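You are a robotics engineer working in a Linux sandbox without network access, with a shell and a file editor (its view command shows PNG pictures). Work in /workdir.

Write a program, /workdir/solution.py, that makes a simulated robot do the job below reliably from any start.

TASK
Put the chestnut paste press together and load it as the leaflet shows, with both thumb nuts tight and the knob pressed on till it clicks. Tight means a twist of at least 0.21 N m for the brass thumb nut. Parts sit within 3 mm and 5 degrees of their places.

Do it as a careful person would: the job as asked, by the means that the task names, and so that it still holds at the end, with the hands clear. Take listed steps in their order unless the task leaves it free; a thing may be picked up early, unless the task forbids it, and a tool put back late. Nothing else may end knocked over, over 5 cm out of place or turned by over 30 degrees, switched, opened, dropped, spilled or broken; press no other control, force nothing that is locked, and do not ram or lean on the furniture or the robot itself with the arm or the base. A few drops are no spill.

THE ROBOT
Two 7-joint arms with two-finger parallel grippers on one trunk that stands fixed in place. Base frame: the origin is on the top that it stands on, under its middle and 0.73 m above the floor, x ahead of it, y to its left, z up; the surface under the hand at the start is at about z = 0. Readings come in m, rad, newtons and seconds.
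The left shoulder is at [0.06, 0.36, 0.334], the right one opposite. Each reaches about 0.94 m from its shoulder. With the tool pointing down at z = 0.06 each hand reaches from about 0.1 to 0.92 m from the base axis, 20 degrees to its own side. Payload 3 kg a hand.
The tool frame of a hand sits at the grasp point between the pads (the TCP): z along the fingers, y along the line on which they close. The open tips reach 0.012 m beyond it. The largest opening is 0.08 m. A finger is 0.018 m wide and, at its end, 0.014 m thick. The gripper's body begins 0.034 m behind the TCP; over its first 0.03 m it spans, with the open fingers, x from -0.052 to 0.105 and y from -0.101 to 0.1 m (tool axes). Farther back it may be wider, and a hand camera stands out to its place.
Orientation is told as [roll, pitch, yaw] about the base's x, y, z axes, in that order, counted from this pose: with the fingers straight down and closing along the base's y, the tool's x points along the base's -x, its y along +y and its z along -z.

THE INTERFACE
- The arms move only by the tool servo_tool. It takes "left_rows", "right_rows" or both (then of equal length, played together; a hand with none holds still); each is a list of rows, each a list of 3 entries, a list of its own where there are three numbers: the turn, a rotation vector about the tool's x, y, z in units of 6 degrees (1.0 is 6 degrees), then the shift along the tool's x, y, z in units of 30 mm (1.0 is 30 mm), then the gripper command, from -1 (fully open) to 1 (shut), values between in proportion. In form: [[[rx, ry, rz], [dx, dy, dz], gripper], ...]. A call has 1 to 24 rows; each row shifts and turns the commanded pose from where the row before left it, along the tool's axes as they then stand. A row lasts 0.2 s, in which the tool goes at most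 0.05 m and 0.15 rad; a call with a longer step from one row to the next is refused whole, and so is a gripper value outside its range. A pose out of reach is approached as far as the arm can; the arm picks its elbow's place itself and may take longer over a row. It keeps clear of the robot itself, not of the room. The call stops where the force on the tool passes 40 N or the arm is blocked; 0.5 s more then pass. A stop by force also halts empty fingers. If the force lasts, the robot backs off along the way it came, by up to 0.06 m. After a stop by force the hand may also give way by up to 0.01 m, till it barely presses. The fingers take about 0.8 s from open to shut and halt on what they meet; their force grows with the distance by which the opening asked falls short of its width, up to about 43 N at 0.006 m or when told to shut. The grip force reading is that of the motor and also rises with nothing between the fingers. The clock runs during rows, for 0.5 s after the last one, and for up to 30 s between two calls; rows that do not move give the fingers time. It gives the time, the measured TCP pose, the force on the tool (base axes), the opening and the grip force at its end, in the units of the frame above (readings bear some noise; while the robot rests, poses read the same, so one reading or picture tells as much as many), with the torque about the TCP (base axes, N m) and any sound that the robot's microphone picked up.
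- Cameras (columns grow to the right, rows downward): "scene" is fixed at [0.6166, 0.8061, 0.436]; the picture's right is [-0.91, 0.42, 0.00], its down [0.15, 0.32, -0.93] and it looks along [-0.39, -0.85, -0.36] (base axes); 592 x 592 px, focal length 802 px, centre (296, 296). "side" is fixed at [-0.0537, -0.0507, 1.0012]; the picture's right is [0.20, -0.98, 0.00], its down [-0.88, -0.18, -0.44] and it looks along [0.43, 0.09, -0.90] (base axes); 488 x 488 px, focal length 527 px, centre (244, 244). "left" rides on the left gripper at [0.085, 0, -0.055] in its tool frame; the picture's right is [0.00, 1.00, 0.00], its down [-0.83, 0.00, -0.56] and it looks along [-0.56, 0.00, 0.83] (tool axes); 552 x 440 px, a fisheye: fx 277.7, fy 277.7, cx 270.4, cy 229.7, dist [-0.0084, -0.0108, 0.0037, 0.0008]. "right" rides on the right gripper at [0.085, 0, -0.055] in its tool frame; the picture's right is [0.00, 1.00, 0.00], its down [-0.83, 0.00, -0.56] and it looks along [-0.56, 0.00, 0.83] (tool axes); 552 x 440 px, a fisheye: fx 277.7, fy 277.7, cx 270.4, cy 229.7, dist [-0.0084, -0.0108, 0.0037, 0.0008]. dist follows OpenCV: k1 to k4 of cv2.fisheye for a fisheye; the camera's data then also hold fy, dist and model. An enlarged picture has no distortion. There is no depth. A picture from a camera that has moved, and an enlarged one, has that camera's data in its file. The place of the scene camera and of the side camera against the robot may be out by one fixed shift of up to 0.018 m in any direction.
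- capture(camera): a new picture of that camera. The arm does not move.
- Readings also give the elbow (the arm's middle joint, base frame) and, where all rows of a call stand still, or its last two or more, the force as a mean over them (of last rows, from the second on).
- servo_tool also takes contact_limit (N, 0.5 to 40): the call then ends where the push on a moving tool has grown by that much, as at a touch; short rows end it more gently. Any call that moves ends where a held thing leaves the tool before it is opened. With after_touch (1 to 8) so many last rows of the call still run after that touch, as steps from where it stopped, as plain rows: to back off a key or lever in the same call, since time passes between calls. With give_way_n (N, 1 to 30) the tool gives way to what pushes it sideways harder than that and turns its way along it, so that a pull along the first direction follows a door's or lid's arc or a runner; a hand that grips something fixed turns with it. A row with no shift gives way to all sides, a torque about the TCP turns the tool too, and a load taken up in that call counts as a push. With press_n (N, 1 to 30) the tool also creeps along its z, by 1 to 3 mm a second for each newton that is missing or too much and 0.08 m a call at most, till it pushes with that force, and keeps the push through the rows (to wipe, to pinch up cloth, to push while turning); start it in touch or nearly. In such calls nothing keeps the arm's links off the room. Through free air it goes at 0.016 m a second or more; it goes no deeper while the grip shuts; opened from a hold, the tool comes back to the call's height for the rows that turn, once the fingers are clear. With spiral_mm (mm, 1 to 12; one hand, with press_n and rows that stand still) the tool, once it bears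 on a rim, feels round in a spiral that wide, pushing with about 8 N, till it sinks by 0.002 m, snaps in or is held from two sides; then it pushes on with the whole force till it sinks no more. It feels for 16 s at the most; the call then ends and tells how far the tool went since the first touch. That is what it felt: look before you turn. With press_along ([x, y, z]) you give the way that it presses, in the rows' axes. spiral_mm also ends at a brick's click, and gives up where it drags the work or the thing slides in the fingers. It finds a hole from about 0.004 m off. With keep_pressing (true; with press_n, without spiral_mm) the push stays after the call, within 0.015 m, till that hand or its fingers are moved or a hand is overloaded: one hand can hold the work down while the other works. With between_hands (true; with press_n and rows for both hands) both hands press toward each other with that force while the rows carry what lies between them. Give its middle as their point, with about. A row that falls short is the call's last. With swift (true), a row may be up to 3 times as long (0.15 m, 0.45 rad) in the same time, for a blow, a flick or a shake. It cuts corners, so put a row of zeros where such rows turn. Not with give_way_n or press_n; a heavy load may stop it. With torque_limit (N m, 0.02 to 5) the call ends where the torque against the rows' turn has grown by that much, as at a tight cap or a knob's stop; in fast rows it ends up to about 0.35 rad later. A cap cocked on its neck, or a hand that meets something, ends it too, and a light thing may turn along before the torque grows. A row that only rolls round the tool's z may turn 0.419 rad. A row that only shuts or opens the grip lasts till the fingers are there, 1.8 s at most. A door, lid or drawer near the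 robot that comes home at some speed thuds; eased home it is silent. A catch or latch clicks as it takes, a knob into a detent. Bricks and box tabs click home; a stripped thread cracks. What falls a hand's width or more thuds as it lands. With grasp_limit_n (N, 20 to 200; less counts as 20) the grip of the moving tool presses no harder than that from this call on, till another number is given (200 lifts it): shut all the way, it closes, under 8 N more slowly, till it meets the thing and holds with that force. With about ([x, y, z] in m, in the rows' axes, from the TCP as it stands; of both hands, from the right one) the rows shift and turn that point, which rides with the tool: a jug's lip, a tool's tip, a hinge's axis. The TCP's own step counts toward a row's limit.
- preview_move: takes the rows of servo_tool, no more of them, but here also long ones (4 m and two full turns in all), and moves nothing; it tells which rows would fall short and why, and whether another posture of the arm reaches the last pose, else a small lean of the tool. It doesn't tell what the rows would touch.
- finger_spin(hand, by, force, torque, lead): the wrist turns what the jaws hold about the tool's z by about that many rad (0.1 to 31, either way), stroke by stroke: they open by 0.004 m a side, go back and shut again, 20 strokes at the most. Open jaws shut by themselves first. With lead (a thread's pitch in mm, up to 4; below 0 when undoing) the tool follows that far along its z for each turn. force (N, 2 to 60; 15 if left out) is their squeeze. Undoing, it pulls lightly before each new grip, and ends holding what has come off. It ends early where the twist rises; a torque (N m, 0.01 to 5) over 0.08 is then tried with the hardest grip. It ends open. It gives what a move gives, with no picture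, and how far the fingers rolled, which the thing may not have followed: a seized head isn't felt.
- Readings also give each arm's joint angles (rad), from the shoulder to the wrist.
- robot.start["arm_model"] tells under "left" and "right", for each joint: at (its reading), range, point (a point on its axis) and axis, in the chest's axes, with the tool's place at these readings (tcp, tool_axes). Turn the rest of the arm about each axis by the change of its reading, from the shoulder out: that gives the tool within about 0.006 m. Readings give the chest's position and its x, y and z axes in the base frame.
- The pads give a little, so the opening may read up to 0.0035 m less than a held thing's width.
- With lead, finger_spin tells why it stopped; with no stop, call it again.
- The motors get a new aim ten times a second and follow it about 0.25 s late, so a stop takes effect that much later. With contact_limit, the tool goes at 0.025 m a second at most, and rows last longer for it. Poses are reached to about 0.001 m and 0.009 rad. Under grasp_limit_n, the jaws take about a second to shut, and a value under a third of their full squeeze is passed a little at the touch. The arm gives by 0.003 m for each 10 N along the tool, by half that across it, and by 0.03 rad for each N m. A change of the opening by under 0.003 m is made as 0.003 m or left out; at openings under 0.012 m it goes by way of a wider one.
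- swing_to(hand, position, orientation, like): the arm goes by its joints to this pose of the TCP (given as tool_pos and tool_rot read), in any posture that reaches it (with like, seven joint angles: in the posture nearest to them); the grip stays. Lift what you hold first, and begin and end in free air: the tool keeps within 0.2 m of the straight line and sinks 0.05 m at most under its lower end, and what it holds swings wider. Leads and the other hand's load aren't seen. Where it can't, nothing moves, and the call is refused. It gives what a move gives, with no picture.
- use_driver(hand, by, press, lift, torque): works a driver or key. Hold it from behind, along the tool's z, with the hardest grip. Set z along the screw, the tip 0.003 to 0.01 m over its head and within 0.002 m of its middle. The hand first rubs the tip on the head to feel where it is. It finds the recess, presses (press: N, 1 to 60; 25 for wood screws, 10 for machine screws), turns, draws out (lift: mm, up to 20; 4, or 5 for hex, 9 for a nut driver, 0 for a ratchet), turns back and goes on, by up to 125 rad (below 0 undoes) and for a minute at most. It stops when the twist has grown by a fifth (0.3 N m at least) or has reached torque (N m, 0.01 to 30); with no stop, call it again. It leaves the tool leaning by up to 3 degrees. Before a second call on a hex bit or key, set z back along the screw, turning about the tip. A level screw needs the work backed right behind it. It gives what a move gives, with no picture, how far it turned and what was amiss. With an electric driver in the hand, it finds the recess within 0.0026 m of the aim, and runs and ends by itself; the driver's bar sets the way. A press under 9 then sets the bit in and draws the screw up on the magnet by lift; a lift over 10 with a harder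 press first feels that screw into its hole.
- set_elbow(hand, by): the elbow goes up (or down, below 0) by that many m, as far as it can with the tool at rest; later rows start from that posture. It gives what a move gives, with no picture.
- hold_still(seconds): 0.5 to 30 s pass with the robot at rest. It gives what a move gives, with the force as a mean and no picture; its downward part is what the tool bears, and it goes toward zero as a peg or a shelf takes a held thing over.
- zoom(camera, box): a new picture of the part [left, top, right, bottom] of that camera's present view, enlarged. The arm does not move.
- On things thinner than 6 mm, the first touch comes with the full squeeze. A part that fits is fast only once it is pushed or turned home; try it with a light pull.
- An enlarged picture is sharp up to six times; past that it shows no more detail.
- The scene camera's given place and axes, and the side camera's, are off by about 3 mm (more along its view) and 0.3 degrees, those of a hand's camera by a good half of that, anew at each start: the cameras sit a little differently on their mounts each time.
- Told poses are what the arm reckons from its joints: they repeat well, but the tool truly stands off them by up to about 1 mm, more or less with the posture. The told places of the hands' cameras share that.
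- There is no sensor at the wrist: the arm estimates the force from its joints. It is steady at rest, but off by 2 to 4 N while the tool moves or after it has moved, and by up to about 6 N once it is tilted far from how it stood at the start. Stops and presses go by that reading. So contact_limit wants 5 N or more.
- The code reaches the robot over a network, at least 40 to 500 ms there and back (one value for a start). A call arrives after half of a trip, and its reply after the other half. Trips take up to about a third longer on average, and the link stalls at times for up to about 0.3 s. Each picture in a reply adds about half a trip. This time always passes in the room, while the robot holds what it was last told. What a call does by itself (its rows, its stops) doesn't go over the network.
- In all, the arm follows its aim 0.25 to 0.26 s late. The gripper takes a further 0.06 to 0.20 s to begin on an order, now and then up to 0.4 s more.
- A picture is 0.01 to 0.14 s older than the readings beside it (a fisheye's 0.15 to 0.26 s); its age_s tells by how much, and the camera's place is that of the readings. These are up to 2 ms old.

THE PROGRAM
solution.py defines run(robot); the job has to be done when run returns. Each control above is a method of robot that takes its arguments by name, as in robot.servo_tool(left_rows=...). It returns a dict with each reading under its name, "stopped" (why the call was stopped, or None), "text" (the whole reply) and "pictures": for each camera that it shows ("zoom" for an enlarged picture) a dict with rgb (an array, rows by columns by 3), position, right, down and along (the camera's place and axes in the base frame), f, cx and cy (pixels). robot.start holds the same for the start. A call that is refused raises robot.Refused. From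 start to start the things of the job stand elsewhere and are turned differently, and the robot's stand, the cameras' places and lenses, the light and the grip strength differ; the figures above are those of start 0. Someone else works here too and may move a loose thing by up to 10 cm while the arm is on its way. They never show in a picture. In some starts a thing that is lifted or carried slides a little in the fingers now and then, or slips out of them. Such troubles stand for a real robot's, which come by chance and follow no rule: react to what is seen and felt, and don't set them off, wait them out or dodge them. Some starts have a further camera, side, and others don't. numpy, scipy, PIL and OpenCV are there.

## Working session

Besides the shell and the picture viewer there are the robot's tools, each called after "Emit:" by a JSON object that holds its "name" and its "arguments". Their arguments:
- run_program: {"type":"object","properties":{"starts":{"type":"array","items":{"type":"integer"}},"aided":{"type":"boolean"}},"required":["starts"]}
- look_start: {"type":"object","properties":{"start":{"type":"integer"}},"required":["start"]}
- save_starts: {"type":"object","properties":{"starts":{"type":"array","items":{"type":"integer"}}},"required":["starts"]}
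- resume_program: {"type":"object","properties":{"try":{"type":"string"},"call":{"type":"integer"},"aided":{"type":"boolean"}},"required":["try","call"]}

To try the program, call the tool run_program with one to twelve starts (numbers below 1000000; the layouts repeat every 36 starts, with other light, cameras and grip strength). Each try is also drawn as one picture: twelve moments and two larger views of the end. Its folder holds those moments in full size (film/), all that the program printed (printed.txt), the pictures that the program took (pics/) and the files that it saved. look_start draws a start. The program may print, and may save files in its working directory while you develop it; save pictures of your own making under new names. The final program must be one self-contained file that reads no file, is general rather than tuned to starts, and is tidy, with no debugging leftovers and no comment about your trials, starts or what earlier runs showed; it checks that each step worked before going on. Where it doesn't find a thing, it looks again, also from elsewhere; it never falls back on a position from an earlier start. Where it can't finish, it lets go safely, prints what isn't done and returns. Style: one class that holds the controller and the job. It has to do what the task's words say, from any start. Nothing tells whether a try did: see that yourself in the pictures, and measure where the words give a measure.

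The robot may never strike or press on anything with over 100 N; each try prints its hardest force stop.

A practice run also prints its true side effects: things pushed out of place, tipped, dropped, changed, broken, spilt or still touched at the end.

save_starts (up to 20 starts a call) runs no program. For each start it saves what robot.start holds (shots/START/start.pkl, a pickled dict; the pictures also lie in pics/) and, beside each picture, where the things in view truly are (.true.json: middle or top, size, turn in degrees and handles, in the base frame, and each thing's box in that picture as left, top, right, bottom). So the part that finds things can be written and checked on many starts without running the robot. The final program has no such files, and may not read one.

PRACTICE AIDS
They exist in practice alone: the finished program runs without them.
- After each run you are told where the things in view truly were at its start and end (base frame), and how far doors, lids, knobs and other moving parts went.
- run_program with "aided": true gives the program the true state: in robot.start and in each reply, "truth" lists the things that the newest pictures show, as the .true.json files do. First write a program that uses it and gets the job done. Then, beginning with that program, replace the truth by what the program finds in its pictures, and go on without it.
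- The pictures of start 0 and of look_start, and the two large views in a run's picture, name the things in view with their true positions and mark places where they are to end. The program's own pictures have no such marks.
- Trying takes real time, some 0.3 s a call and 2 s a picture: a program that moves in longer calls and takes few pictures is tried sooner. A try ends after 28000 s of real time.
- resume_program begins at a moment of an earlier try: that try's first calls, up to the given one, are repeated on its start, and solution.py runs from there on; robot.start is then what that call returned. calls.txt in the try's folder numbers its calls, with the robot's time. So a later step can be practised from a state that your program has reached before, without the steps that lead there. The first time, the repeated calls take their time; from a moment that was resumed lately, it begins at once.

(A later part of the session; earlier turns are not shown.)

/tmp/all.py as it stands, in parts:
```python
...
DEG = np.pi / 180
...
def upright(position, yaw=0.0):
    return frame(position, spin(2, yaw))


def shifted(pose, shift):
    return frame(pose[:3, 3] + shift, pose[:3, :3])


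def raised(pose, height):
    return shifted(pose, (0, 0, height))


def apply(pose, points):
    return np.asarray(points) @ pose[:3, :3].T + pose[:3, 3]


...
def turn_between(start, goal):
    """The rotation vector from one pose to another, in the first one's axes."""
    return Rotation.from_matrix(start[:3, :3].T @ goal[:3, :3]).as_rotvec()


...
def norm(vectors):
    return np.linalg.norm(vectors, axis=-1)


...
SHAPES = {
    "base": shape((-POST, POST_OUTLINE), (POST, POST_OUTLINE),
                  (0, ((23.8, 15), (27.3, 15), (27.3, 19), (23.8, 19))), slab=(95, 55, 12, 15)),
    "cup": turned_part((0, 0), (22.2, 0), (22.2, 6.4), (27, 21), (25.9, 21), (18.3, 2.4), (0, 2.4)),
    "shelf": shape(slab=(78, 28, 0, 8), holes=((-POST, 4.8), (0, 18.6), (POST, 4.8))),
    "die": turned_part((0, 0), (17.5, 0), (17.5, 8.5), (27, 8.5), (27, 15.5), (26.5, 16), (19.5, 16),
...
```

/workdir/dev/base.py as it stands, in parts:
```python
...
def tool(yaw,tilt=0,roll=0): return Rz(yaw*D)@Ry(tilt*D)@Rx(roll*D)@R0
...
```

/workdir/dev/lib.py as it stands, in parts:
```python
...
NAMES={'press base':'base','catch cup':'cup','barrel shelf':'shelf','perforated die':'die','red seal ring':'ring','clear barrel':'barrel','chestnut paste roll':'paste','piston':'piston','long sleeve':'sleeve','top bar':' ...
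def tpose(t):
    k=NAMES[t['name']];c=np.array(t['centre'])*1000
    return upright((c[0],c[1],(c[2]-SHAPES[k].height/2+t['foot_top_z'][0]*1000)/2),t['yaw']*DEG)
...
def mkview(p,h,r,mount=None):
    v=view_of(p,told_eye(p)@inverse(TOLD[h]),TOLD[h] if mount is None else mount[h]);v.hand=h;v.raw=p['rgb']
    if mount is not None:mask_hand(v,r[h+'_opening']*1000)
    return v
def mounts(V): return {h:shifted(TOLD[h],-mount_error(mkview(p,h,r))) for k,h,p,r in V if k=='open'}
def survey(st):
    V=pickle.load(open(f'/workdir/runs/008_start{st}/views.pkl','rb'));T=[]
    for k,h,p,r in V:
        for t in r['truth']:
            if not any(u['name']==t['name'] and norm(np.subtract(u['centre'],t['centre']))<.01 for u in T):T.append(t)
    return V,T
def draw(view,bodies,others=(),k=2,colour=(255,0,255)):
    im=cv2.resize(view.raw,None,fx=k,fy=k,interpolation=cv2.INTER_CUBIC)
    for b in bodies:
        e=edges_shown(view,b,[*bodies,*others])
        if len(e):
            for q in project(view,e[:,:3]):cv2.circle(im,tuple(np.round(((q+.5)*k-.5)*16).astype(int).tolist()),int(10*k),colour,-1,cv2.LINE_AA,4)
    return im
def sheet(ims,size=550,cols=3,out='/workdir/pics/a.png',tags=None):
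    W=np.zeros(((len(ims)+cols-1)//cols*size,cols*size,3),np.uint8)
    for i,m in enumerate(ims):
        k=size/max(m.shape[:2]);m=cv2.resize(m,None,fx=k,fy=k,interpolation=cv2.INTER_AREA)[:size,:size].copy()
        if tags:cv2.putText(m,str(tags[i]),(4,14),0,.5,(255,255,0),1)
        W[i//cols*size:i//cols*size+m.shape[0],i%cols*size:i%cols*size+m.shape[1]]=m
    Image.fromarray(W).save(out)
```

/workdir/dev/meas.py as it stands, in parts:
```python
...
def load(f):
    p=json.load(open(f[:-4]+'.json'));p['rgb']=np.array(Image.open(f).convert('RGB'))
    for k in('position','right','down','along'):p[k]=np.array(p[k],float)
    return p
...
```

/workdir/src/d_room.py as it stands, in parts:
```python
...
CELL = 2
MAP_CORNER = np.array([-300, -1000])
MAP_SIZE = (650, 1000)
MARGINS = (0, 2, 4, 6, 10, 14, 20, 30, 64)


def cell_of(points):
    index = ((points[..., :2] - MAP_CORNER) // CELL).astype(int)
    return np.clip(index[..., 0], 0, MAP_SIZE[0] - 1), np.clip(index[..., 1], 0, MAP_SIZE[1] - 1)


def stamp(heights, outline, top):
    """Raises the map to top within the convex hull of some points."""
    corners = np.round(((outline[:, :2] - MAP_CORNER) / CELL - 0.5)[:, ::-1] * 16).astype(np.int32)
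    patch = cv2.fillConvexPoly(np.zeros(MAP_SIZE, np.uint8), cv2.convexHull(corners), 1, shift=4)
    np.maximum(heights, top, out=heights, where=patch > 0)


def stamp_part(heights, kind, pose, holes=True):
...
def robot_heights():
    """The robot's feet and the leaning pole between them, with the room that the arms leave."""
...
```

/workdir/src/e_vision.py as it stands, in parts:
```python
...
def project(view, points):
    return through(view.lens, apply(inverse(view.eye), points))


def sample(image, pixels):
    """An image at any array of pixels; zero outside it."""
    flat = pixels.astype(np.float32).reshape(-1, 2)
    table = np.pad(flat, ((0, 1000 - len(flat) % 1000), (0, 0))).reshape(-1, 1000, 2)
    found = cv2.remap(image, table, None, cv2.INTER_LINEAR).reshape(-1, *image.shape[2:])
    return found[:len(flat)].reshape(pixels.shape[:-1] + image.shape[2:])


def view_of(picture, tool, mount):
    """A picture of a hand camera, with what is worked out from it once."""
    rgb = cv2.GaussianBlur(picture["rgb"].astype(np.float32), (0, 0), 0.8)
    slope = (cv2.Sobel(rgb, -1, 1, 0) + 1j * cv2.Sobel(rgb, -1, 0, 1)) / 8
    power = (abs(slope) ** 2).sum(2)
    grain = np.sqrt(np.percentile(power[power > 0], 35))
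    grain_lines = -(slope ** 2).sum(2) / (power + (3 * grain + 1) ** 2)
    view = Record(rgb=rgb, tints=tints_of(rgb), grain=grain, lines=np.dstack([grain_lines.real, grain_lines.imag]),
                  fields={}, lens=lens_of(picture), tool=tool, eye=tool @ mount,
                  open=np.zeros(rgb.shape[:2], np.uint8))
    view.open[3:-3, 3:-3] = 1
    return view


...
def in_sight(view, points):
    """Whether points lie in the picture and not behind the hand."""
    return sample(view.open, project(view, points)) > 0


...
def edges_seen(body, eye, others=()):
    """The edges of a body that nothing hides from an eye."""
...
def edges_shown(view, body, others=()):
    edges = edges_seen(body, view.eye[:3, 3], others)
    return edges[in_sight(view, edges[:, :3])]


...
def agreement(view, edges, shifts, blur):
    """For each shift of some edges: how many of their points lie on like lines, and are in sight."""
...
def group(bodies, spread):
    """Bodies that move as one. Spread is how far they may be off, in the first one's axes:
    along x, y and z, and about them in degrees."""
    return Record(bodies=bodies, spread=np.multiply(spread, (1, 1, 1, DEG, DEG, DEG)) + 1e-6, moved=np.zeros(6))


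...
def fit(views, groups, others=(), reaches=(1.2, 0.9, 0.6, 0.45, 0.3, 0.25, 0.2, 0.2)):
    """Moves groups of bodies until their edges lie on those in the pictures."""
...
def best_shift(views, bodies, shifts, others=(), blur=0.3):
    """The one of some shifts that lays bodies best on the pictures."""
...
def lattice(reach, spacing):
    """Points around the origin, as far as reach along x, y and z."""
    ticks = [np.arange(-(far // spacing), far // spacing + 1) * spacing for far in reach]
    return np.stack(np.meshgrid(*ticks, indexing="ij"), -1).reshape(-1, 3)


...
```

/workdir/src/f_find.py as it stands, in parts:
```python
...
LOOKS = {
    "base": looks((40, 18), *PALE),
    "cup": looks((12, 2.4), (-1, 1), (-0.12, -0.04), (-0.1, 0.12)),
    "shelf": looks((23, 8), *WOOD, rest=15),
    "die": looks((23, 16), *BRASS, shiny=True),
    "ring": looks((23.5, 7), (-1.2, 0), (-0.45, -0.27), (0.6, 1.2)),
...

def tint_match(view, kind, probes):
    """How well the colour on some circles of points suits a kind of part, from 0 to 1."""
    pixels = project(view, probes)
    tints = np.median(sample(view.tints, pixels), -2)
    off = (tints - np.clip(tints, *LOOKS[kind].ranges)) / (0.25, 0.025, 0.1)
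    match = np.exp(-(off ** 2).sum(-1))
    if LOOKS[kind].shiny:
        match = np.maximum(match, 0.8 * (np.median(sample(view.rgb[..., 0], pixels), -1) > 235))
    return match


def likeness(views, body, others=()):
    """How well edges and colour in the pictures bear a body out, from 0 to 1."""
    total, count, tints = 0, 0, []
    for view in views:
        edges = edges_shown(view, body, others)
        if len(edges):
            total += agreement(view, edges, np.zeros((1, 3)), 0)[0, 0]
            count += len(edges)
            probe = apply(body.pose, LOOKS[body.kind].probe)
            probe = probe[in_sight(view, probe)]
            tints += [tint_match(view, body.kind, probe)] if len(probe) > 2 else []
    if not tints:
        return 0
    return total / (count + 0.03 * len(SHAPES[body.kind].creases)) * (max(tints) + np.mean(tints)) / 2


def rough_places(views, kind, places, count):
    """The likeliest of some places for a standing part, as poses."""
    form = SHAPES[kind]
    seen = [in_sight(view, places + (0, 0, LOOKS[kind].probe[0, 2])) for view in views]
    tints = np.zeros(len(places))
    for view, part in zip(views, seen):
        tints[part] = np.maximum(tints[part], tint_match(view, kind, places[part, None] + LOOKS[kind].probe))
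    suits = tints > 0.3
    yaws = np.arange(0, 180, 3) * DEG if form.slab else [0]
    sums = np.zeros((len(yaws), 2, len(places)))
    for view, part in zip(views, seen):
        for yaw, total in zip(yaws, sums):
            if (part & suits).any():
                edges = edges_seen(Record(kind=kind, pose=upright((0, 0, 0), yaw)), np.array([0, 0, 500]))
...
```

View /workdir/pics/a.png

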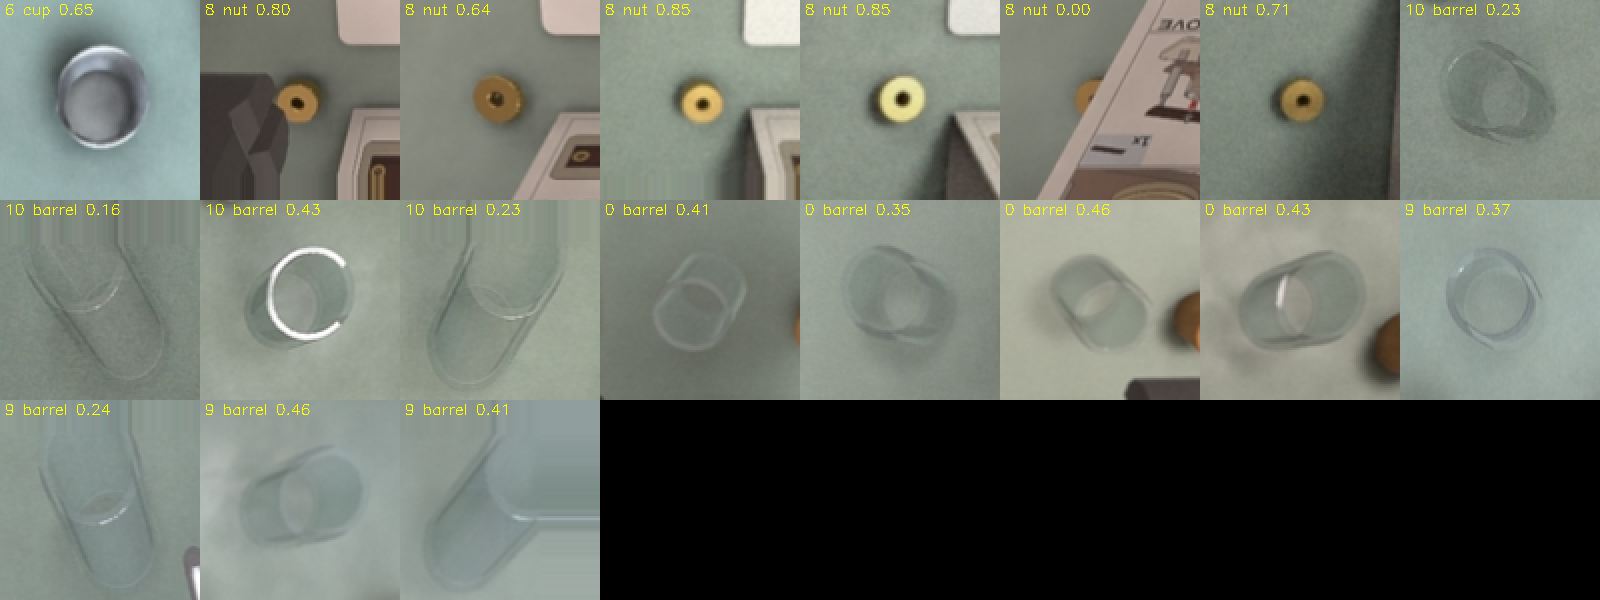

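View /workdir/pics/b.png

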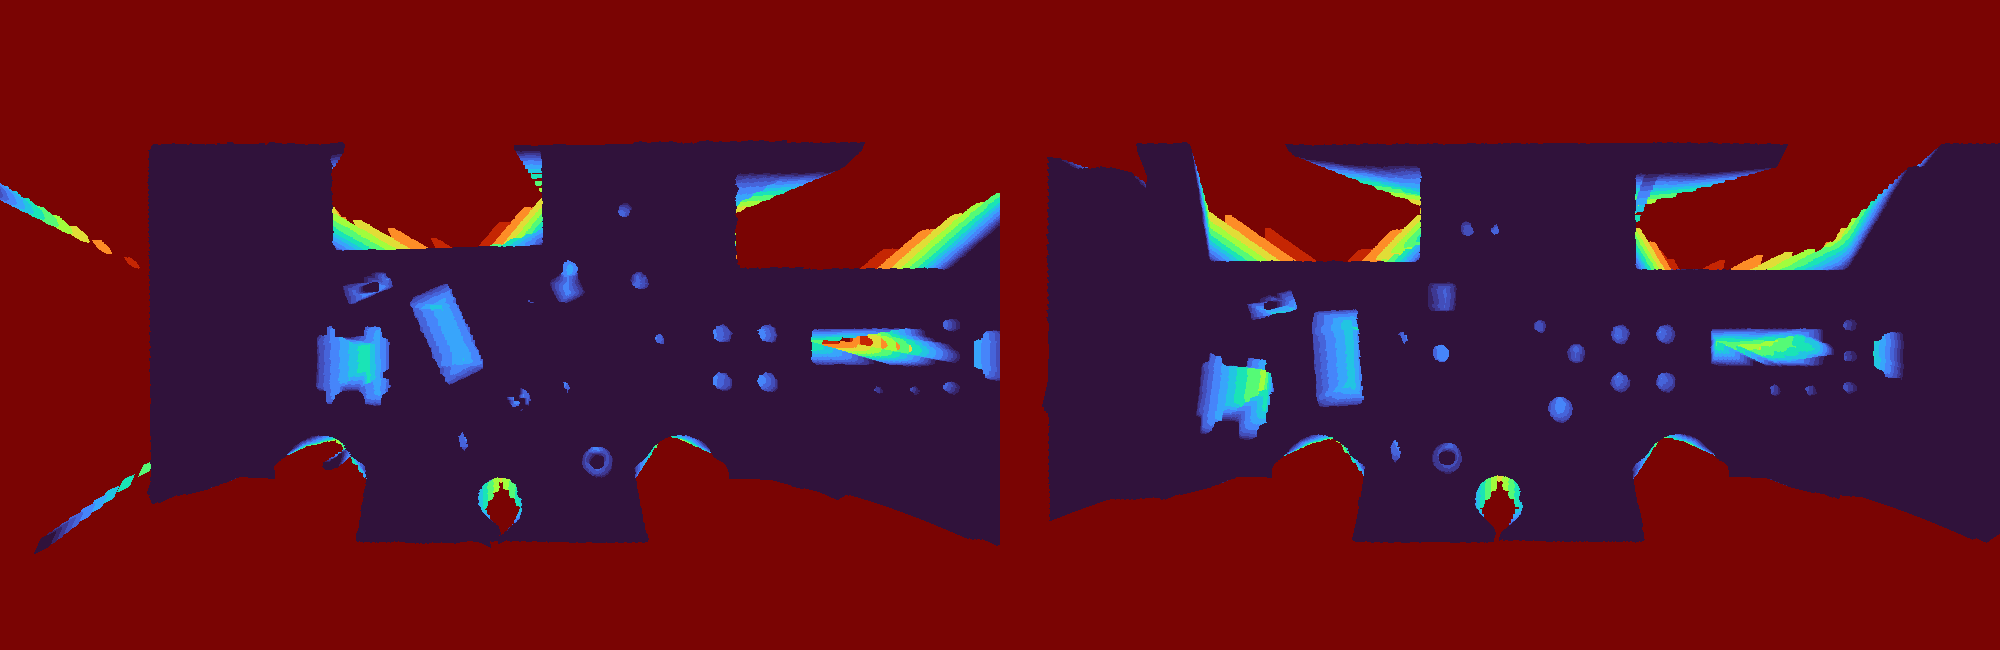

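```bash
cd /workdir && python3 - <<'E'
s=open('/workdir/src/f_find.py').read()
i=s.index('def tint_match(');
s=s[:i]+'''def tint_match(view, kind, probes):
    """How well the colour on some circles of points suits a kind of part, from 0 to 1."""
    if kind not in view.matches:
        off = (view.tints - np.clip(view.tints, *LOOKS[kind].ranges)) * np.float32([4, 40, 10])
        glare = (view.rgb[..., 0] > 235) * np.float32(0.8 * LOOKS[kind].shiny)
        view.matches = {kind: np.maximum(np.exp(-(off ** 2).sum(2)), glare)}
    return sample(view.matches[kind], project(view, probes)).mean(-1)


def likeness(views, body, others=()):
    """How well edges and colour in the pictures bear a body out, from 0 to 1."""
    total, count, tints = 0, 0, []
    for view in views:
        edges = edges_shown(view, body, others)
        if len(edges):
            total += agreement(view, edges, np.zeros((1, 3)), 0)[0, 0]
            count += len(edges)
            probe = apply(body.pose, LOOKS[body.kind].probe)
            probe = probe[in_sight(view, probe)]
            tints += [tint_match(view, body.kind, probe)] if len(probe) > 2 else []
    if not tints:
        return 0
    return total / (count + 0.03 * len(SHAPES[body.kind].creases)) * np.sqrt((max(tints) + np.mean(tints)) / 2)


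def rough_places(views, kind, places, spacing, count):
    """The likeliest of some places for a standing part, as poses."""
    probe = LOOKS[kind].probe
    seen = [in_sight(view, places + probe.mean(0)) for view in views]
    tints = np.zeros(len(places))
    for view, part in zip(views, seen):
        tints[part] = np.maximum(tints[part], tint_match(view, kind, places[part, None] + probe))
    yaws = np.arange(0, 180, 5) * DEG if SHAPES[kind].slab else [0]
    sums = np.zeros((len(yaws), 2, len(places)))
    patches = places[:, 0] // 120 * 100 + places[:, 1] // 120
    for view, part in zip(views, seen):
        part = part & (tints > 0.45)
        for patch in np.unique(patches[part]):
            some = np.flatnonzero(part & (patches == patch))
            middle = places[some].mean(0)
            for yaw, total in zip(yaws, sums):
                edges = edges_seen(Record(kind=kind, pose=upright(middle, yaw)), view.eye[:3, 3])
                edges = edges[np.linspace(0, len(edges) - 1, 120).astype(int)]
                total[:, some] += agreement(view, edges, places[some] - middle, spacing / 2)
    scores = np.sqrt(tints) * sums[:, 0] / (sums[:, 1] + 20)
    best, poses = scores.max(0), []
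    while len(poses) < count and best.max(initial=0) > 0.02:
        at = best.argmax()
        poses.append(upright(places[at], yaws[scores[:, at].argmax()]))
        best[norm(places - places[at]) < 12] = 0
    return poses


def find(views, kind, allowed, count=4):
    """The parts of a kind that may stand on the allowed cells of the map, the likeliest first."""
    stride = 2 if SHAPES[kind].slab else 1
    places = cell_middles(LOOKS[kind].rest)[::stride, ::stride][allowed[::stride, ::stride]]
    found = []
    for pose in rough_places(views, kind, places, stride * CELL, count):
        body = Record(kind=kind, pose=pose)
        spread = (3, 3, 2, 0, 0, 3 if SHAPES[kind].slab else 0)
        fit(views, [group([body], spread)], reaches=(2, 2, 1.5, 1, 1))
        body.likeness = likeness(views, body)
        found.append(body)
    return sorted(found, key=lambda body: -body.likeness)


def table_mask(view):
    _, greenness, warmth = view.tints.transpose(2, 0, 1)
    mask = (abs(greenness) < 0.035) & (abs(warmth) < 0.22) & (view.open > 0)
    return cv2.morphologyEx(mask.astype(np.uint8), cv2.MORPH_OPEN, np.ones((5, 5), np.uint8))


def carved_heights(views):
    """How high things may be at most: where a picture shows the table, all in front of it is free."""
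    heights = np.full(MAP_SIZE, TALLEST, np.float32)
    masks = [table_mask(view) for view in views]
    for z in (0, 8, 16, 25, 35, 50, 65, 80, 100, 125, 150, 180, 220):
        for view, mask in zip(views, masks):
            unknown = heights == TALLEST
            heights[unknown] = np.where(sample(mask, project(view, cell_middles(z)[unknown])), z, TALLEST)
    return heights


def room_of(views):
    """The bare table, the walls beyond it, the leaflets that lean back on it and all lesser things."""
    heights = carved_heights(views)
    x, y, _ = cell_middles(0).transpose(2, 0, 1)
    bare = heights == 0
    ahead = (x > ROBOT_FRONT) & ~bare
    leaning = ahead & cv2.morphologyEx((~bare).astype(np.uint8), cv2.MORPH_OPEN, np.ones((85, 85))).astype(bool)
    leaning = grown(leaning, 12) & ahead
    foot = np.maximum.accumulate(np.where(leaning, -np.inf, x), 0)
    heights[leaning] = np.minimum(heights, 12 + LEAFLET_SLOPE * (x - foot))[leaning]
    heights[~ahead] = 0
    walls = (x > np.percentile(x[bare], 99.7) - 5) | (y < np.percentile(y[bare], 0.02) + 5)
    heights[walls & (y > MAP_CORNER[1] + 20)] = 2000
    return Record(heights=heights, bare=bare, leaning=leaning, lesser=ahead & ~leaning & ~walls,
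                  within=grown(bare, 90) & ~leaning & ~walls & (robot_heights() == 0))


def mask_leaflets(view, room):
    some = room.leaning & grown(room.bare, 170) & (room.heights < TALLEST + 1)
    points = cell_middles(0)[some] + np.outer(room.heights[some], (0, 0, 1))
    pixels = np.round(project(view, points)).astype(int)
    pixels = pixels[((pixels >= 0) & (pixels < view.lens.size)).all(1)]
    cover = np.zeros_like(view.open)
    cover[pixels[:, 1], pixels[:, 0]] = 1
    view.open[cv2.morphologyEx(cover, cv2.MORPH_CLOSE, np.ones((15, 15))) > 0] = 0
    view.fields = {}


def footprint(body, margin):
    heights = np.zeros(MAP_SIZE, np.float32)
    stamp_part(heights, body.kind, raised(body.pose, 1))
    return grown(heights > 0, margin)
'''
open('/workdir/src/f_find.py','w').write(s)
s=open('/workdir/src/e_vision.py').read()
s=s.replace("fields={}, lens","fields={}, matches={}, lens")
open('/workdir/src/e_vision.py','w').write(s)
s=open('/workdir/src/d_room.py').read()
s=s.replace('''MARGINS = (0, 2, 4, 6, 10, 14, 20, 30, 64)
''','''MARGINS = (0, 2, 4, 6, 10, 14, 20, 30, 64)
ROBOT_FRONT = 200
TALLEST = 280
LEAFLET_SLOPE = 1.65
CELLS = np.moveaxis(np.indices(MAP_SIZE + (1,)), 0, -1)[:, :, 0] * CELL + (*(MAP_CORNER + CELL / 2), 0)


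def cell_middles(z):
    return CELLS + (0, 0, z)


def grown(mask, margin):
    return cv2.distanceTransform((~mask).astype(np.uint8), cv2.DIST_L2, 5) * CELL <= margin
''')
open('/workdir/src/d_room.py','w').write(s)
E
cat > dev/v5.py <<'E'
from lib import *
ims=[]
ORDER='base shelf bar ring die paste bush nut nut knob piston sleeve sleeve cup barrel'.split()
for st in map(int,sys.argv[1:]):
    t0=time.time();V,T=survey(st);M=mounts(V);views=[mkview(p,h,r,M) for k,h,p,r in V if k=='zoom'];room=room_of([mkview(p,h,r,M) for k,h,p,r in V if k=='fish'])
    for v in views:mask_leaflets(v,room)
    B=[Record(kind=NAMES[t['name']],pose=tpose(t)) for t in T if t['name'] in NAMES];line=[];got=[];tm={'room':round(time.time()-t0,1)}
    for kind in ORDER:
        t1=time.time();ok=room.within.copy();f=SHAPES[kind]
        for g in got:ok&=~footprint(g,.7*(f.slab[1] if f.slab else f.radius))
        F=find(views,kind,ok);tr=[b for b in B if b.kind==kind];d=lambda f:min(norm(f.pose[:2,3]-b.pose[:2,3]) for b in tr)
        got.append(F[0]);bad=[f for f in F if d(f)>=4];tm[kind]=round(time.time()-t1,1)
        what=min(T,key=lambda t:norm(np.array(t['centre'][:2])*1000-bad[0].pose[:2,3]))['name'].split()[-1] if bad else ''
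        line.append(f"{kind} {'WRONG' if d(F[0])>4 else ''}{F[0].likeness:.2f}/{bad[0].likeness if bad else 0:.2f}{' '+what if bad and bad[0].likeness>F[0].likeness*.7 else ''}")
    x,y,_=CELLS.transpose(2,0,1)
    print(st,round(time.time()-t0),'s','x',x[room.bare].max(),'y',y[room.bare].min(),y[room.bare].max(),' | '.join(line),flush=True)
    if st==2:print(tm);sheet([(v.raw*(.4+.6*v.open[...,None])).astype(np.uint8) for v in views[1:3]+views[4:5]]+[cv2.applyColorMap(np.clip(np.minimum(room.heights,300)*.85,0,255).astype(np.uint8),cv2.COLORMAP_TURBO)[::-1,::-1,::-1].copy()],450,4)
E
cat > dev/par.sh <<'E'
#!/bin/bash
export OMP_NUM_THREADS=1 OPENBLAS_NUM_THREADS=1
cd /workdir/dev; python3 $1 $2 > /tmp/a.txt 2>&1 & python3 $1 $3 > /tmp/b.txt 2>&1; wait; cat /tmp/a.txt /tmp/b.txt
E
chmod +x dev/par.sh; dev/par.sh v5.py "0 1 2 3 4 5" "6 7 8 9 10 11"
```

```text
0 34 s x 717.0 y -999.0 713.0 base 0.69/0.36 | shelf 0.72/0.34 | bar 0.72/0.39 | ring 0.94/0.07 | die 0.81/0.37 | paste 0.76/0.39 | bush 0.91/0.57 | nut 0.84/0.14 | nut 0.84/0.14 | knob 0.78/0.56 cup | piston 0.70/0.42 | sleeve 0.72/0.28 | sleeve 0.72/0.28 | cup 0.67/0.40 | barrel 0.44/0.22
1 32 s x 713.0 y -999.0 803.0 base 0.72/0.41 | shelf 0.52/0.36 | bar 0.71/0.41 | ring 0.94/0.08 | die 0.75/0.30 | paste 0.90/0.37 | bush 0.91/0.60 | nut 0.83/0.47 | nut 0.82/0.47 | knob 0.84/0.49 | piston 0.71/0.34 | sleeve 0.71/0.14 | sleeve 0.70/0.43 | cup 0.72/0.41 | barrel 0.46/0.22
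2 39 s x 719.0 y -999.0 931.0 base 0.63/0.32 | shelf 0.62/0.30 | bar 0.65/0.27 | ring 0.90/0.13 | die 0.69/0.24 | paste 0.56/0.41 frame | bush 0.85/0.59 | nut 0.80/0.24 | nut 0.66/0.11 | knob 0.82/0.45 | piston 0.63/0.30 | sleeve 0.68/0.31 | sleeve 0.58/0.38 | cup 0.60/0.32 | barrel 0.29/0.22 frame
{'room': 3.6, 'base': 18.4, 'shelf': 1.7, 'bar': 1.4, 'ring': 0.7, 'die': 0.8, 'paste': 0.8, 'bush': 1.4, 'nut': 0.7, 'knob': 1.0, 'piston': 1.3, 'sleeve': 1.3, 'cup': 1.8, 'barrel': 2.5}
3 40 s x 713.0 y -999.0 987.0 base 0.76/0.42 | shelf 0.76/0.37 | bar 0.80/0.43 | ring 0.93/0.14 | die 0.77/0.29 | paste 0.84/0.49 | bush 0.93/0.60 | nut 0.85/0.49 | nut 0.82/0.49 | knob 0.76/0.61 wheel | piston 0.68/0.44 | sleeve 0.79/0.33 | sleeve 0.76/0.33 | cup 0.72/0.49 | barrel 0.42/0.34 wheel
4 40 s x 713.0 y -999.0 951.0 base 0.67/0.34 | shelf 0.59/0.32 | bar 0.68/0.38 | ring 0.93/0.20 | die 0.67/0.39 | paste 0.84/0.32 | bush 0.88/0.63 wheel | nut 0.82/0.21 | nut 0.75/0.21 | knob 0.82/0.39 | piston 0.67/0.32 | sleeve 0.68/0.29 | sleeve 0.67/0.29 | cup 0.63/0.39 | barrel 0.48/0.24
5 39 s x 717.0 y -999.0 985.0 base 0.77/0.40 | shelf 0.75/0.42 | bar 0.70/0.36 | ring 0.95/0.21 | die 0.82/0.35 | paste 0.89/0.36 | bush 0.90/0.57 | nut 0.83/0.24 | nut 0.80/0.24 | knob 0.87/0.54 | piston 0.65/0.26 | sleeve 0.75/0.29 | sleeve 0.73/0.29 | cup 0.66/0.40 | barrel 0.59/0.29
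6 32 s x 715.0 y -999.0 915.0 base 0.76/0.41 | shelf 0.76/0.51 | bar 0.69/0.37 | ring 0.94/0.16 | die 0.69/0.31 | paste 0.86/0.54 | bush 0.86/0.58 | nut 0.82/0.20 | nut 0.74/0.14 | knob 0.78/0.53 | piston 0.70/0.32 | sleeve 0.82/0.39 | sleeve 0.79/0.39 | cup 0.57/0.43 leaflet | barrel 0.43/0.30
7 32 s x 713.0 y -999.0 797.0 base 0.75/0.38 | shelf 0.81/0.39 | bar 0.76/0.43 | ring 0.93/0.07 | die 0.70/0.35 | paste 0.88/0.35 | bush 0.91/0.53 | nut 0.80/0.39 | nut 0.78/0.39 | knob 0.85/0.45 | piston 0.69/0.32 | sleeve 0.71/0.31 | sleeve 0.69/0.35 | cup 0.61/0.34 | barrel 0.52/0.25
8 38 s x 715.0 y -999.0 819.0 base 0.77/0.41 | shelf 0.74/0.37 | bar 0.75/0.40 | ring 0.93/0.09 | die 0.75/0.30 | paste 0.81/0.39 | bush 0.91/0.56 | nut 0.84/0.13 | nut 0.52/0.14 | knob 0.78/0.51 | piston 0.69/0.28 | sleeve 0.82/0.29 | sleeve 0.74/0.30 | cup 0.60/0.34 | barrel 0.46/0.24
9 43 s x 715.0 y -999.0 811.0 base 0.71/0.36 | shelf 0.63/0.33 | bar 0.56/0.40 barrel | ring 0.93/0.13 | die 0.72/0.34 | paste 0.81/0.50 | bush 0.90/0.65 nut | nut 0.80/0.40 | nut 0.79/0.40 | knob 0.72/0.50 | piston 0.67/0.34 | sleeve 0.73/0.35 | sleeve 0.70/0.35 | cup 0.63/0.37 | barrel 0.42/0.21
10 42 s x 715.0 y -999.0 897.0 base 0.72/0.37 | shelf 0.72/0.34 | bar 0.69/0.41 | ring 0.86/0.09 | die 0.64/0.38 | paste 0.68/0.42 | bush 0.68/0.41 | nut 0.69/0.12 | nut 0.59/0.12 | knob 0.70/0.47 | piston 0.61/0.25 | sleeve 0.76/0.28 | sleeve 0.68/0.28 | cup 0.59/0.37 | barrel 0.33/0.20
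11 44 s x 711.0 y -975.0 999.0 base 0.75/0.36 | shelf 0.80/0.45 | bar 0.76/0.45 | ring 0.95/0.15 | die 0.77/0.31 | paste 0.81/0.39 | bush 0.89/0.64 wheel | nut 0.85/0.28 | nut 0.82/0.18 | knob 0.81/0.55 | piston 0.68/0.29 | sleeve 0.85/0.43 | sleeve 0.74/0.43 | cup 0.70/0.37 | barrel 0.41/0.35 leaflet
```

View /workdir/pics/a.png

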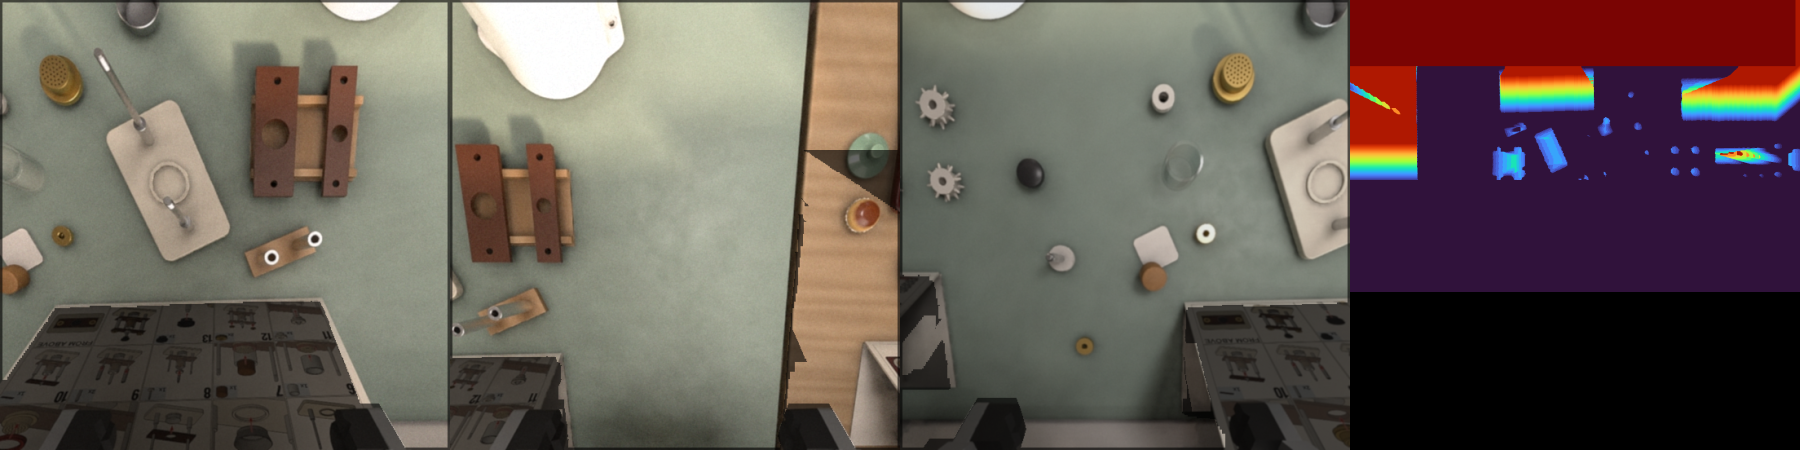

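```bash
cd /workdir
cat >> dev/lib.py <<'E'
def closeups(runs=('012','013','016','022')):
    M=mounts(survey(0)[0])
    for run in runs:
        for tag,h,p,s,tr in pickle.load(open(f'/workdir/runs/{run}_start0/shots.pkl','rb')):
            yield tag,mkview(p,h,s,M),[Record(kind=t['kind'],pose=t['pose'].copy()) for t in tr]
E
cat > dev/v7.py <<'E'
from lib import *
rng=np.random.default_rng(0);ims=[];tags=[]
for tag,v,B in closeups():
    if not tag.startswith('pick'):continue
    kind=tag.split()[1];b=min([b for b in B if b.kind==kind],key=lambda b:norm(b.pose[:3,3]-v.tool[:3,3]));p0=b.pose.copy()
    b.pose=shifted(b.pose,rng.normal(0,2.5,3)*(1,1,0));t0=time.time();slab=SHAPES[kind].slab
    b.pose=shifted(b.pose,best_shift([v],[b],lattice((8,8,0),.5),B))
    fit([v],[group([b],(3,3,2,.3,.3,2 if slab else 0))],B)
    print(kind.ljust(7),v.hand.ljust(5),'tool-frame err',(b.pose[:3,3]-p0[:3,3])@v.tool[:3,:3],'rot',turn_between(p0,b.pose)/DEG,'like %.2f'%likeness([v],b,B),'%.1fs'%(time.time()-t0),'grain %.2f'%v.grain)
    ims.append(draw(v,[b],B));tags.append(tag)
sheet(ims[:15],390,5,tags=tags)
E
cd dev; python3 v7.py
```

```text
cup     left  tool-frame err [-0.36 -0.63  1.01] rot [ 0.06  0.03 -0.  ] like 0.48 0.1s grain 0.89
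shelf   right tool-frame err [ 0.66 -0.56  1.13] rot [-0.09  0.05 -0.58] like 0.75 0.1s grain 0.92
die     right tool-frame err [-0.56 -0.6   1.29] rot [-0.02 -0.    0.  ] like 0.67 0.1s grain 0.81
ring    left  tool-frame err [-0.26 -0.14  0.81] rot [-0.03 -0.01  0.  ] like 0.81 0.1s grain 0.84
barrel  right tool-frame err [-0.48 -0.45  1.91] rot [-0.1  -0.06 -0.  ] like 0.55 0.1s grain 0.73
paste   right tool-frame err [-0.12 -0.44  1.51] rot [ 0.   -0.01  0.  ] like 0.54 0.1s grain 0.80
piston  left  tool-frame err [0.25 0.06 0.41] rot [0.02 0.12 0.  ] like 0.60 0.1s grain 0.84
sleeve  left  tool-frame err [-0.2  -0.25  0.2 ] rot [-0.02 -0.13 -0.  ] like 0.79 0.1s grain 0.95
sleeve  right tool-frame err [-0.34 -0.66  0.91] rot [-0.02  0.2   0.  ] like 0.79 0.1s grain 0.77
bar     right tool-frame err [-0.93  0.19  1.47] rot [ 0.01 -0.06 -0.53] like 0.81 0.1s grain 0.90
bush    left  tool-frame err [0.49 0.27 0.5 ] rot [-0.    0.03 -0.  ] like 0.75 0.1s grain 0.80
nut     left  tool-frame err [0.85 0.09 0.37] rot [0.01 0.01 0.  ] like 0.77 0.1s grain 0.80
nut     right tool-frame err [ 0.01 -0.28  0.51] rot [0.01 0.01 0.  ] like 0.77 0.1s grain 0.64
knob    left  tool-frame err [-0.75 -0.45  2.01] rot [0.01 0.01 0.  ] like 0.53 0.1s grain 0.78
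ring    left  tool-frame err [-0.21 -0.07  0.86] rot [-0.02  0.02  0.  ] like 0.81 0.1s grain 0.90
```

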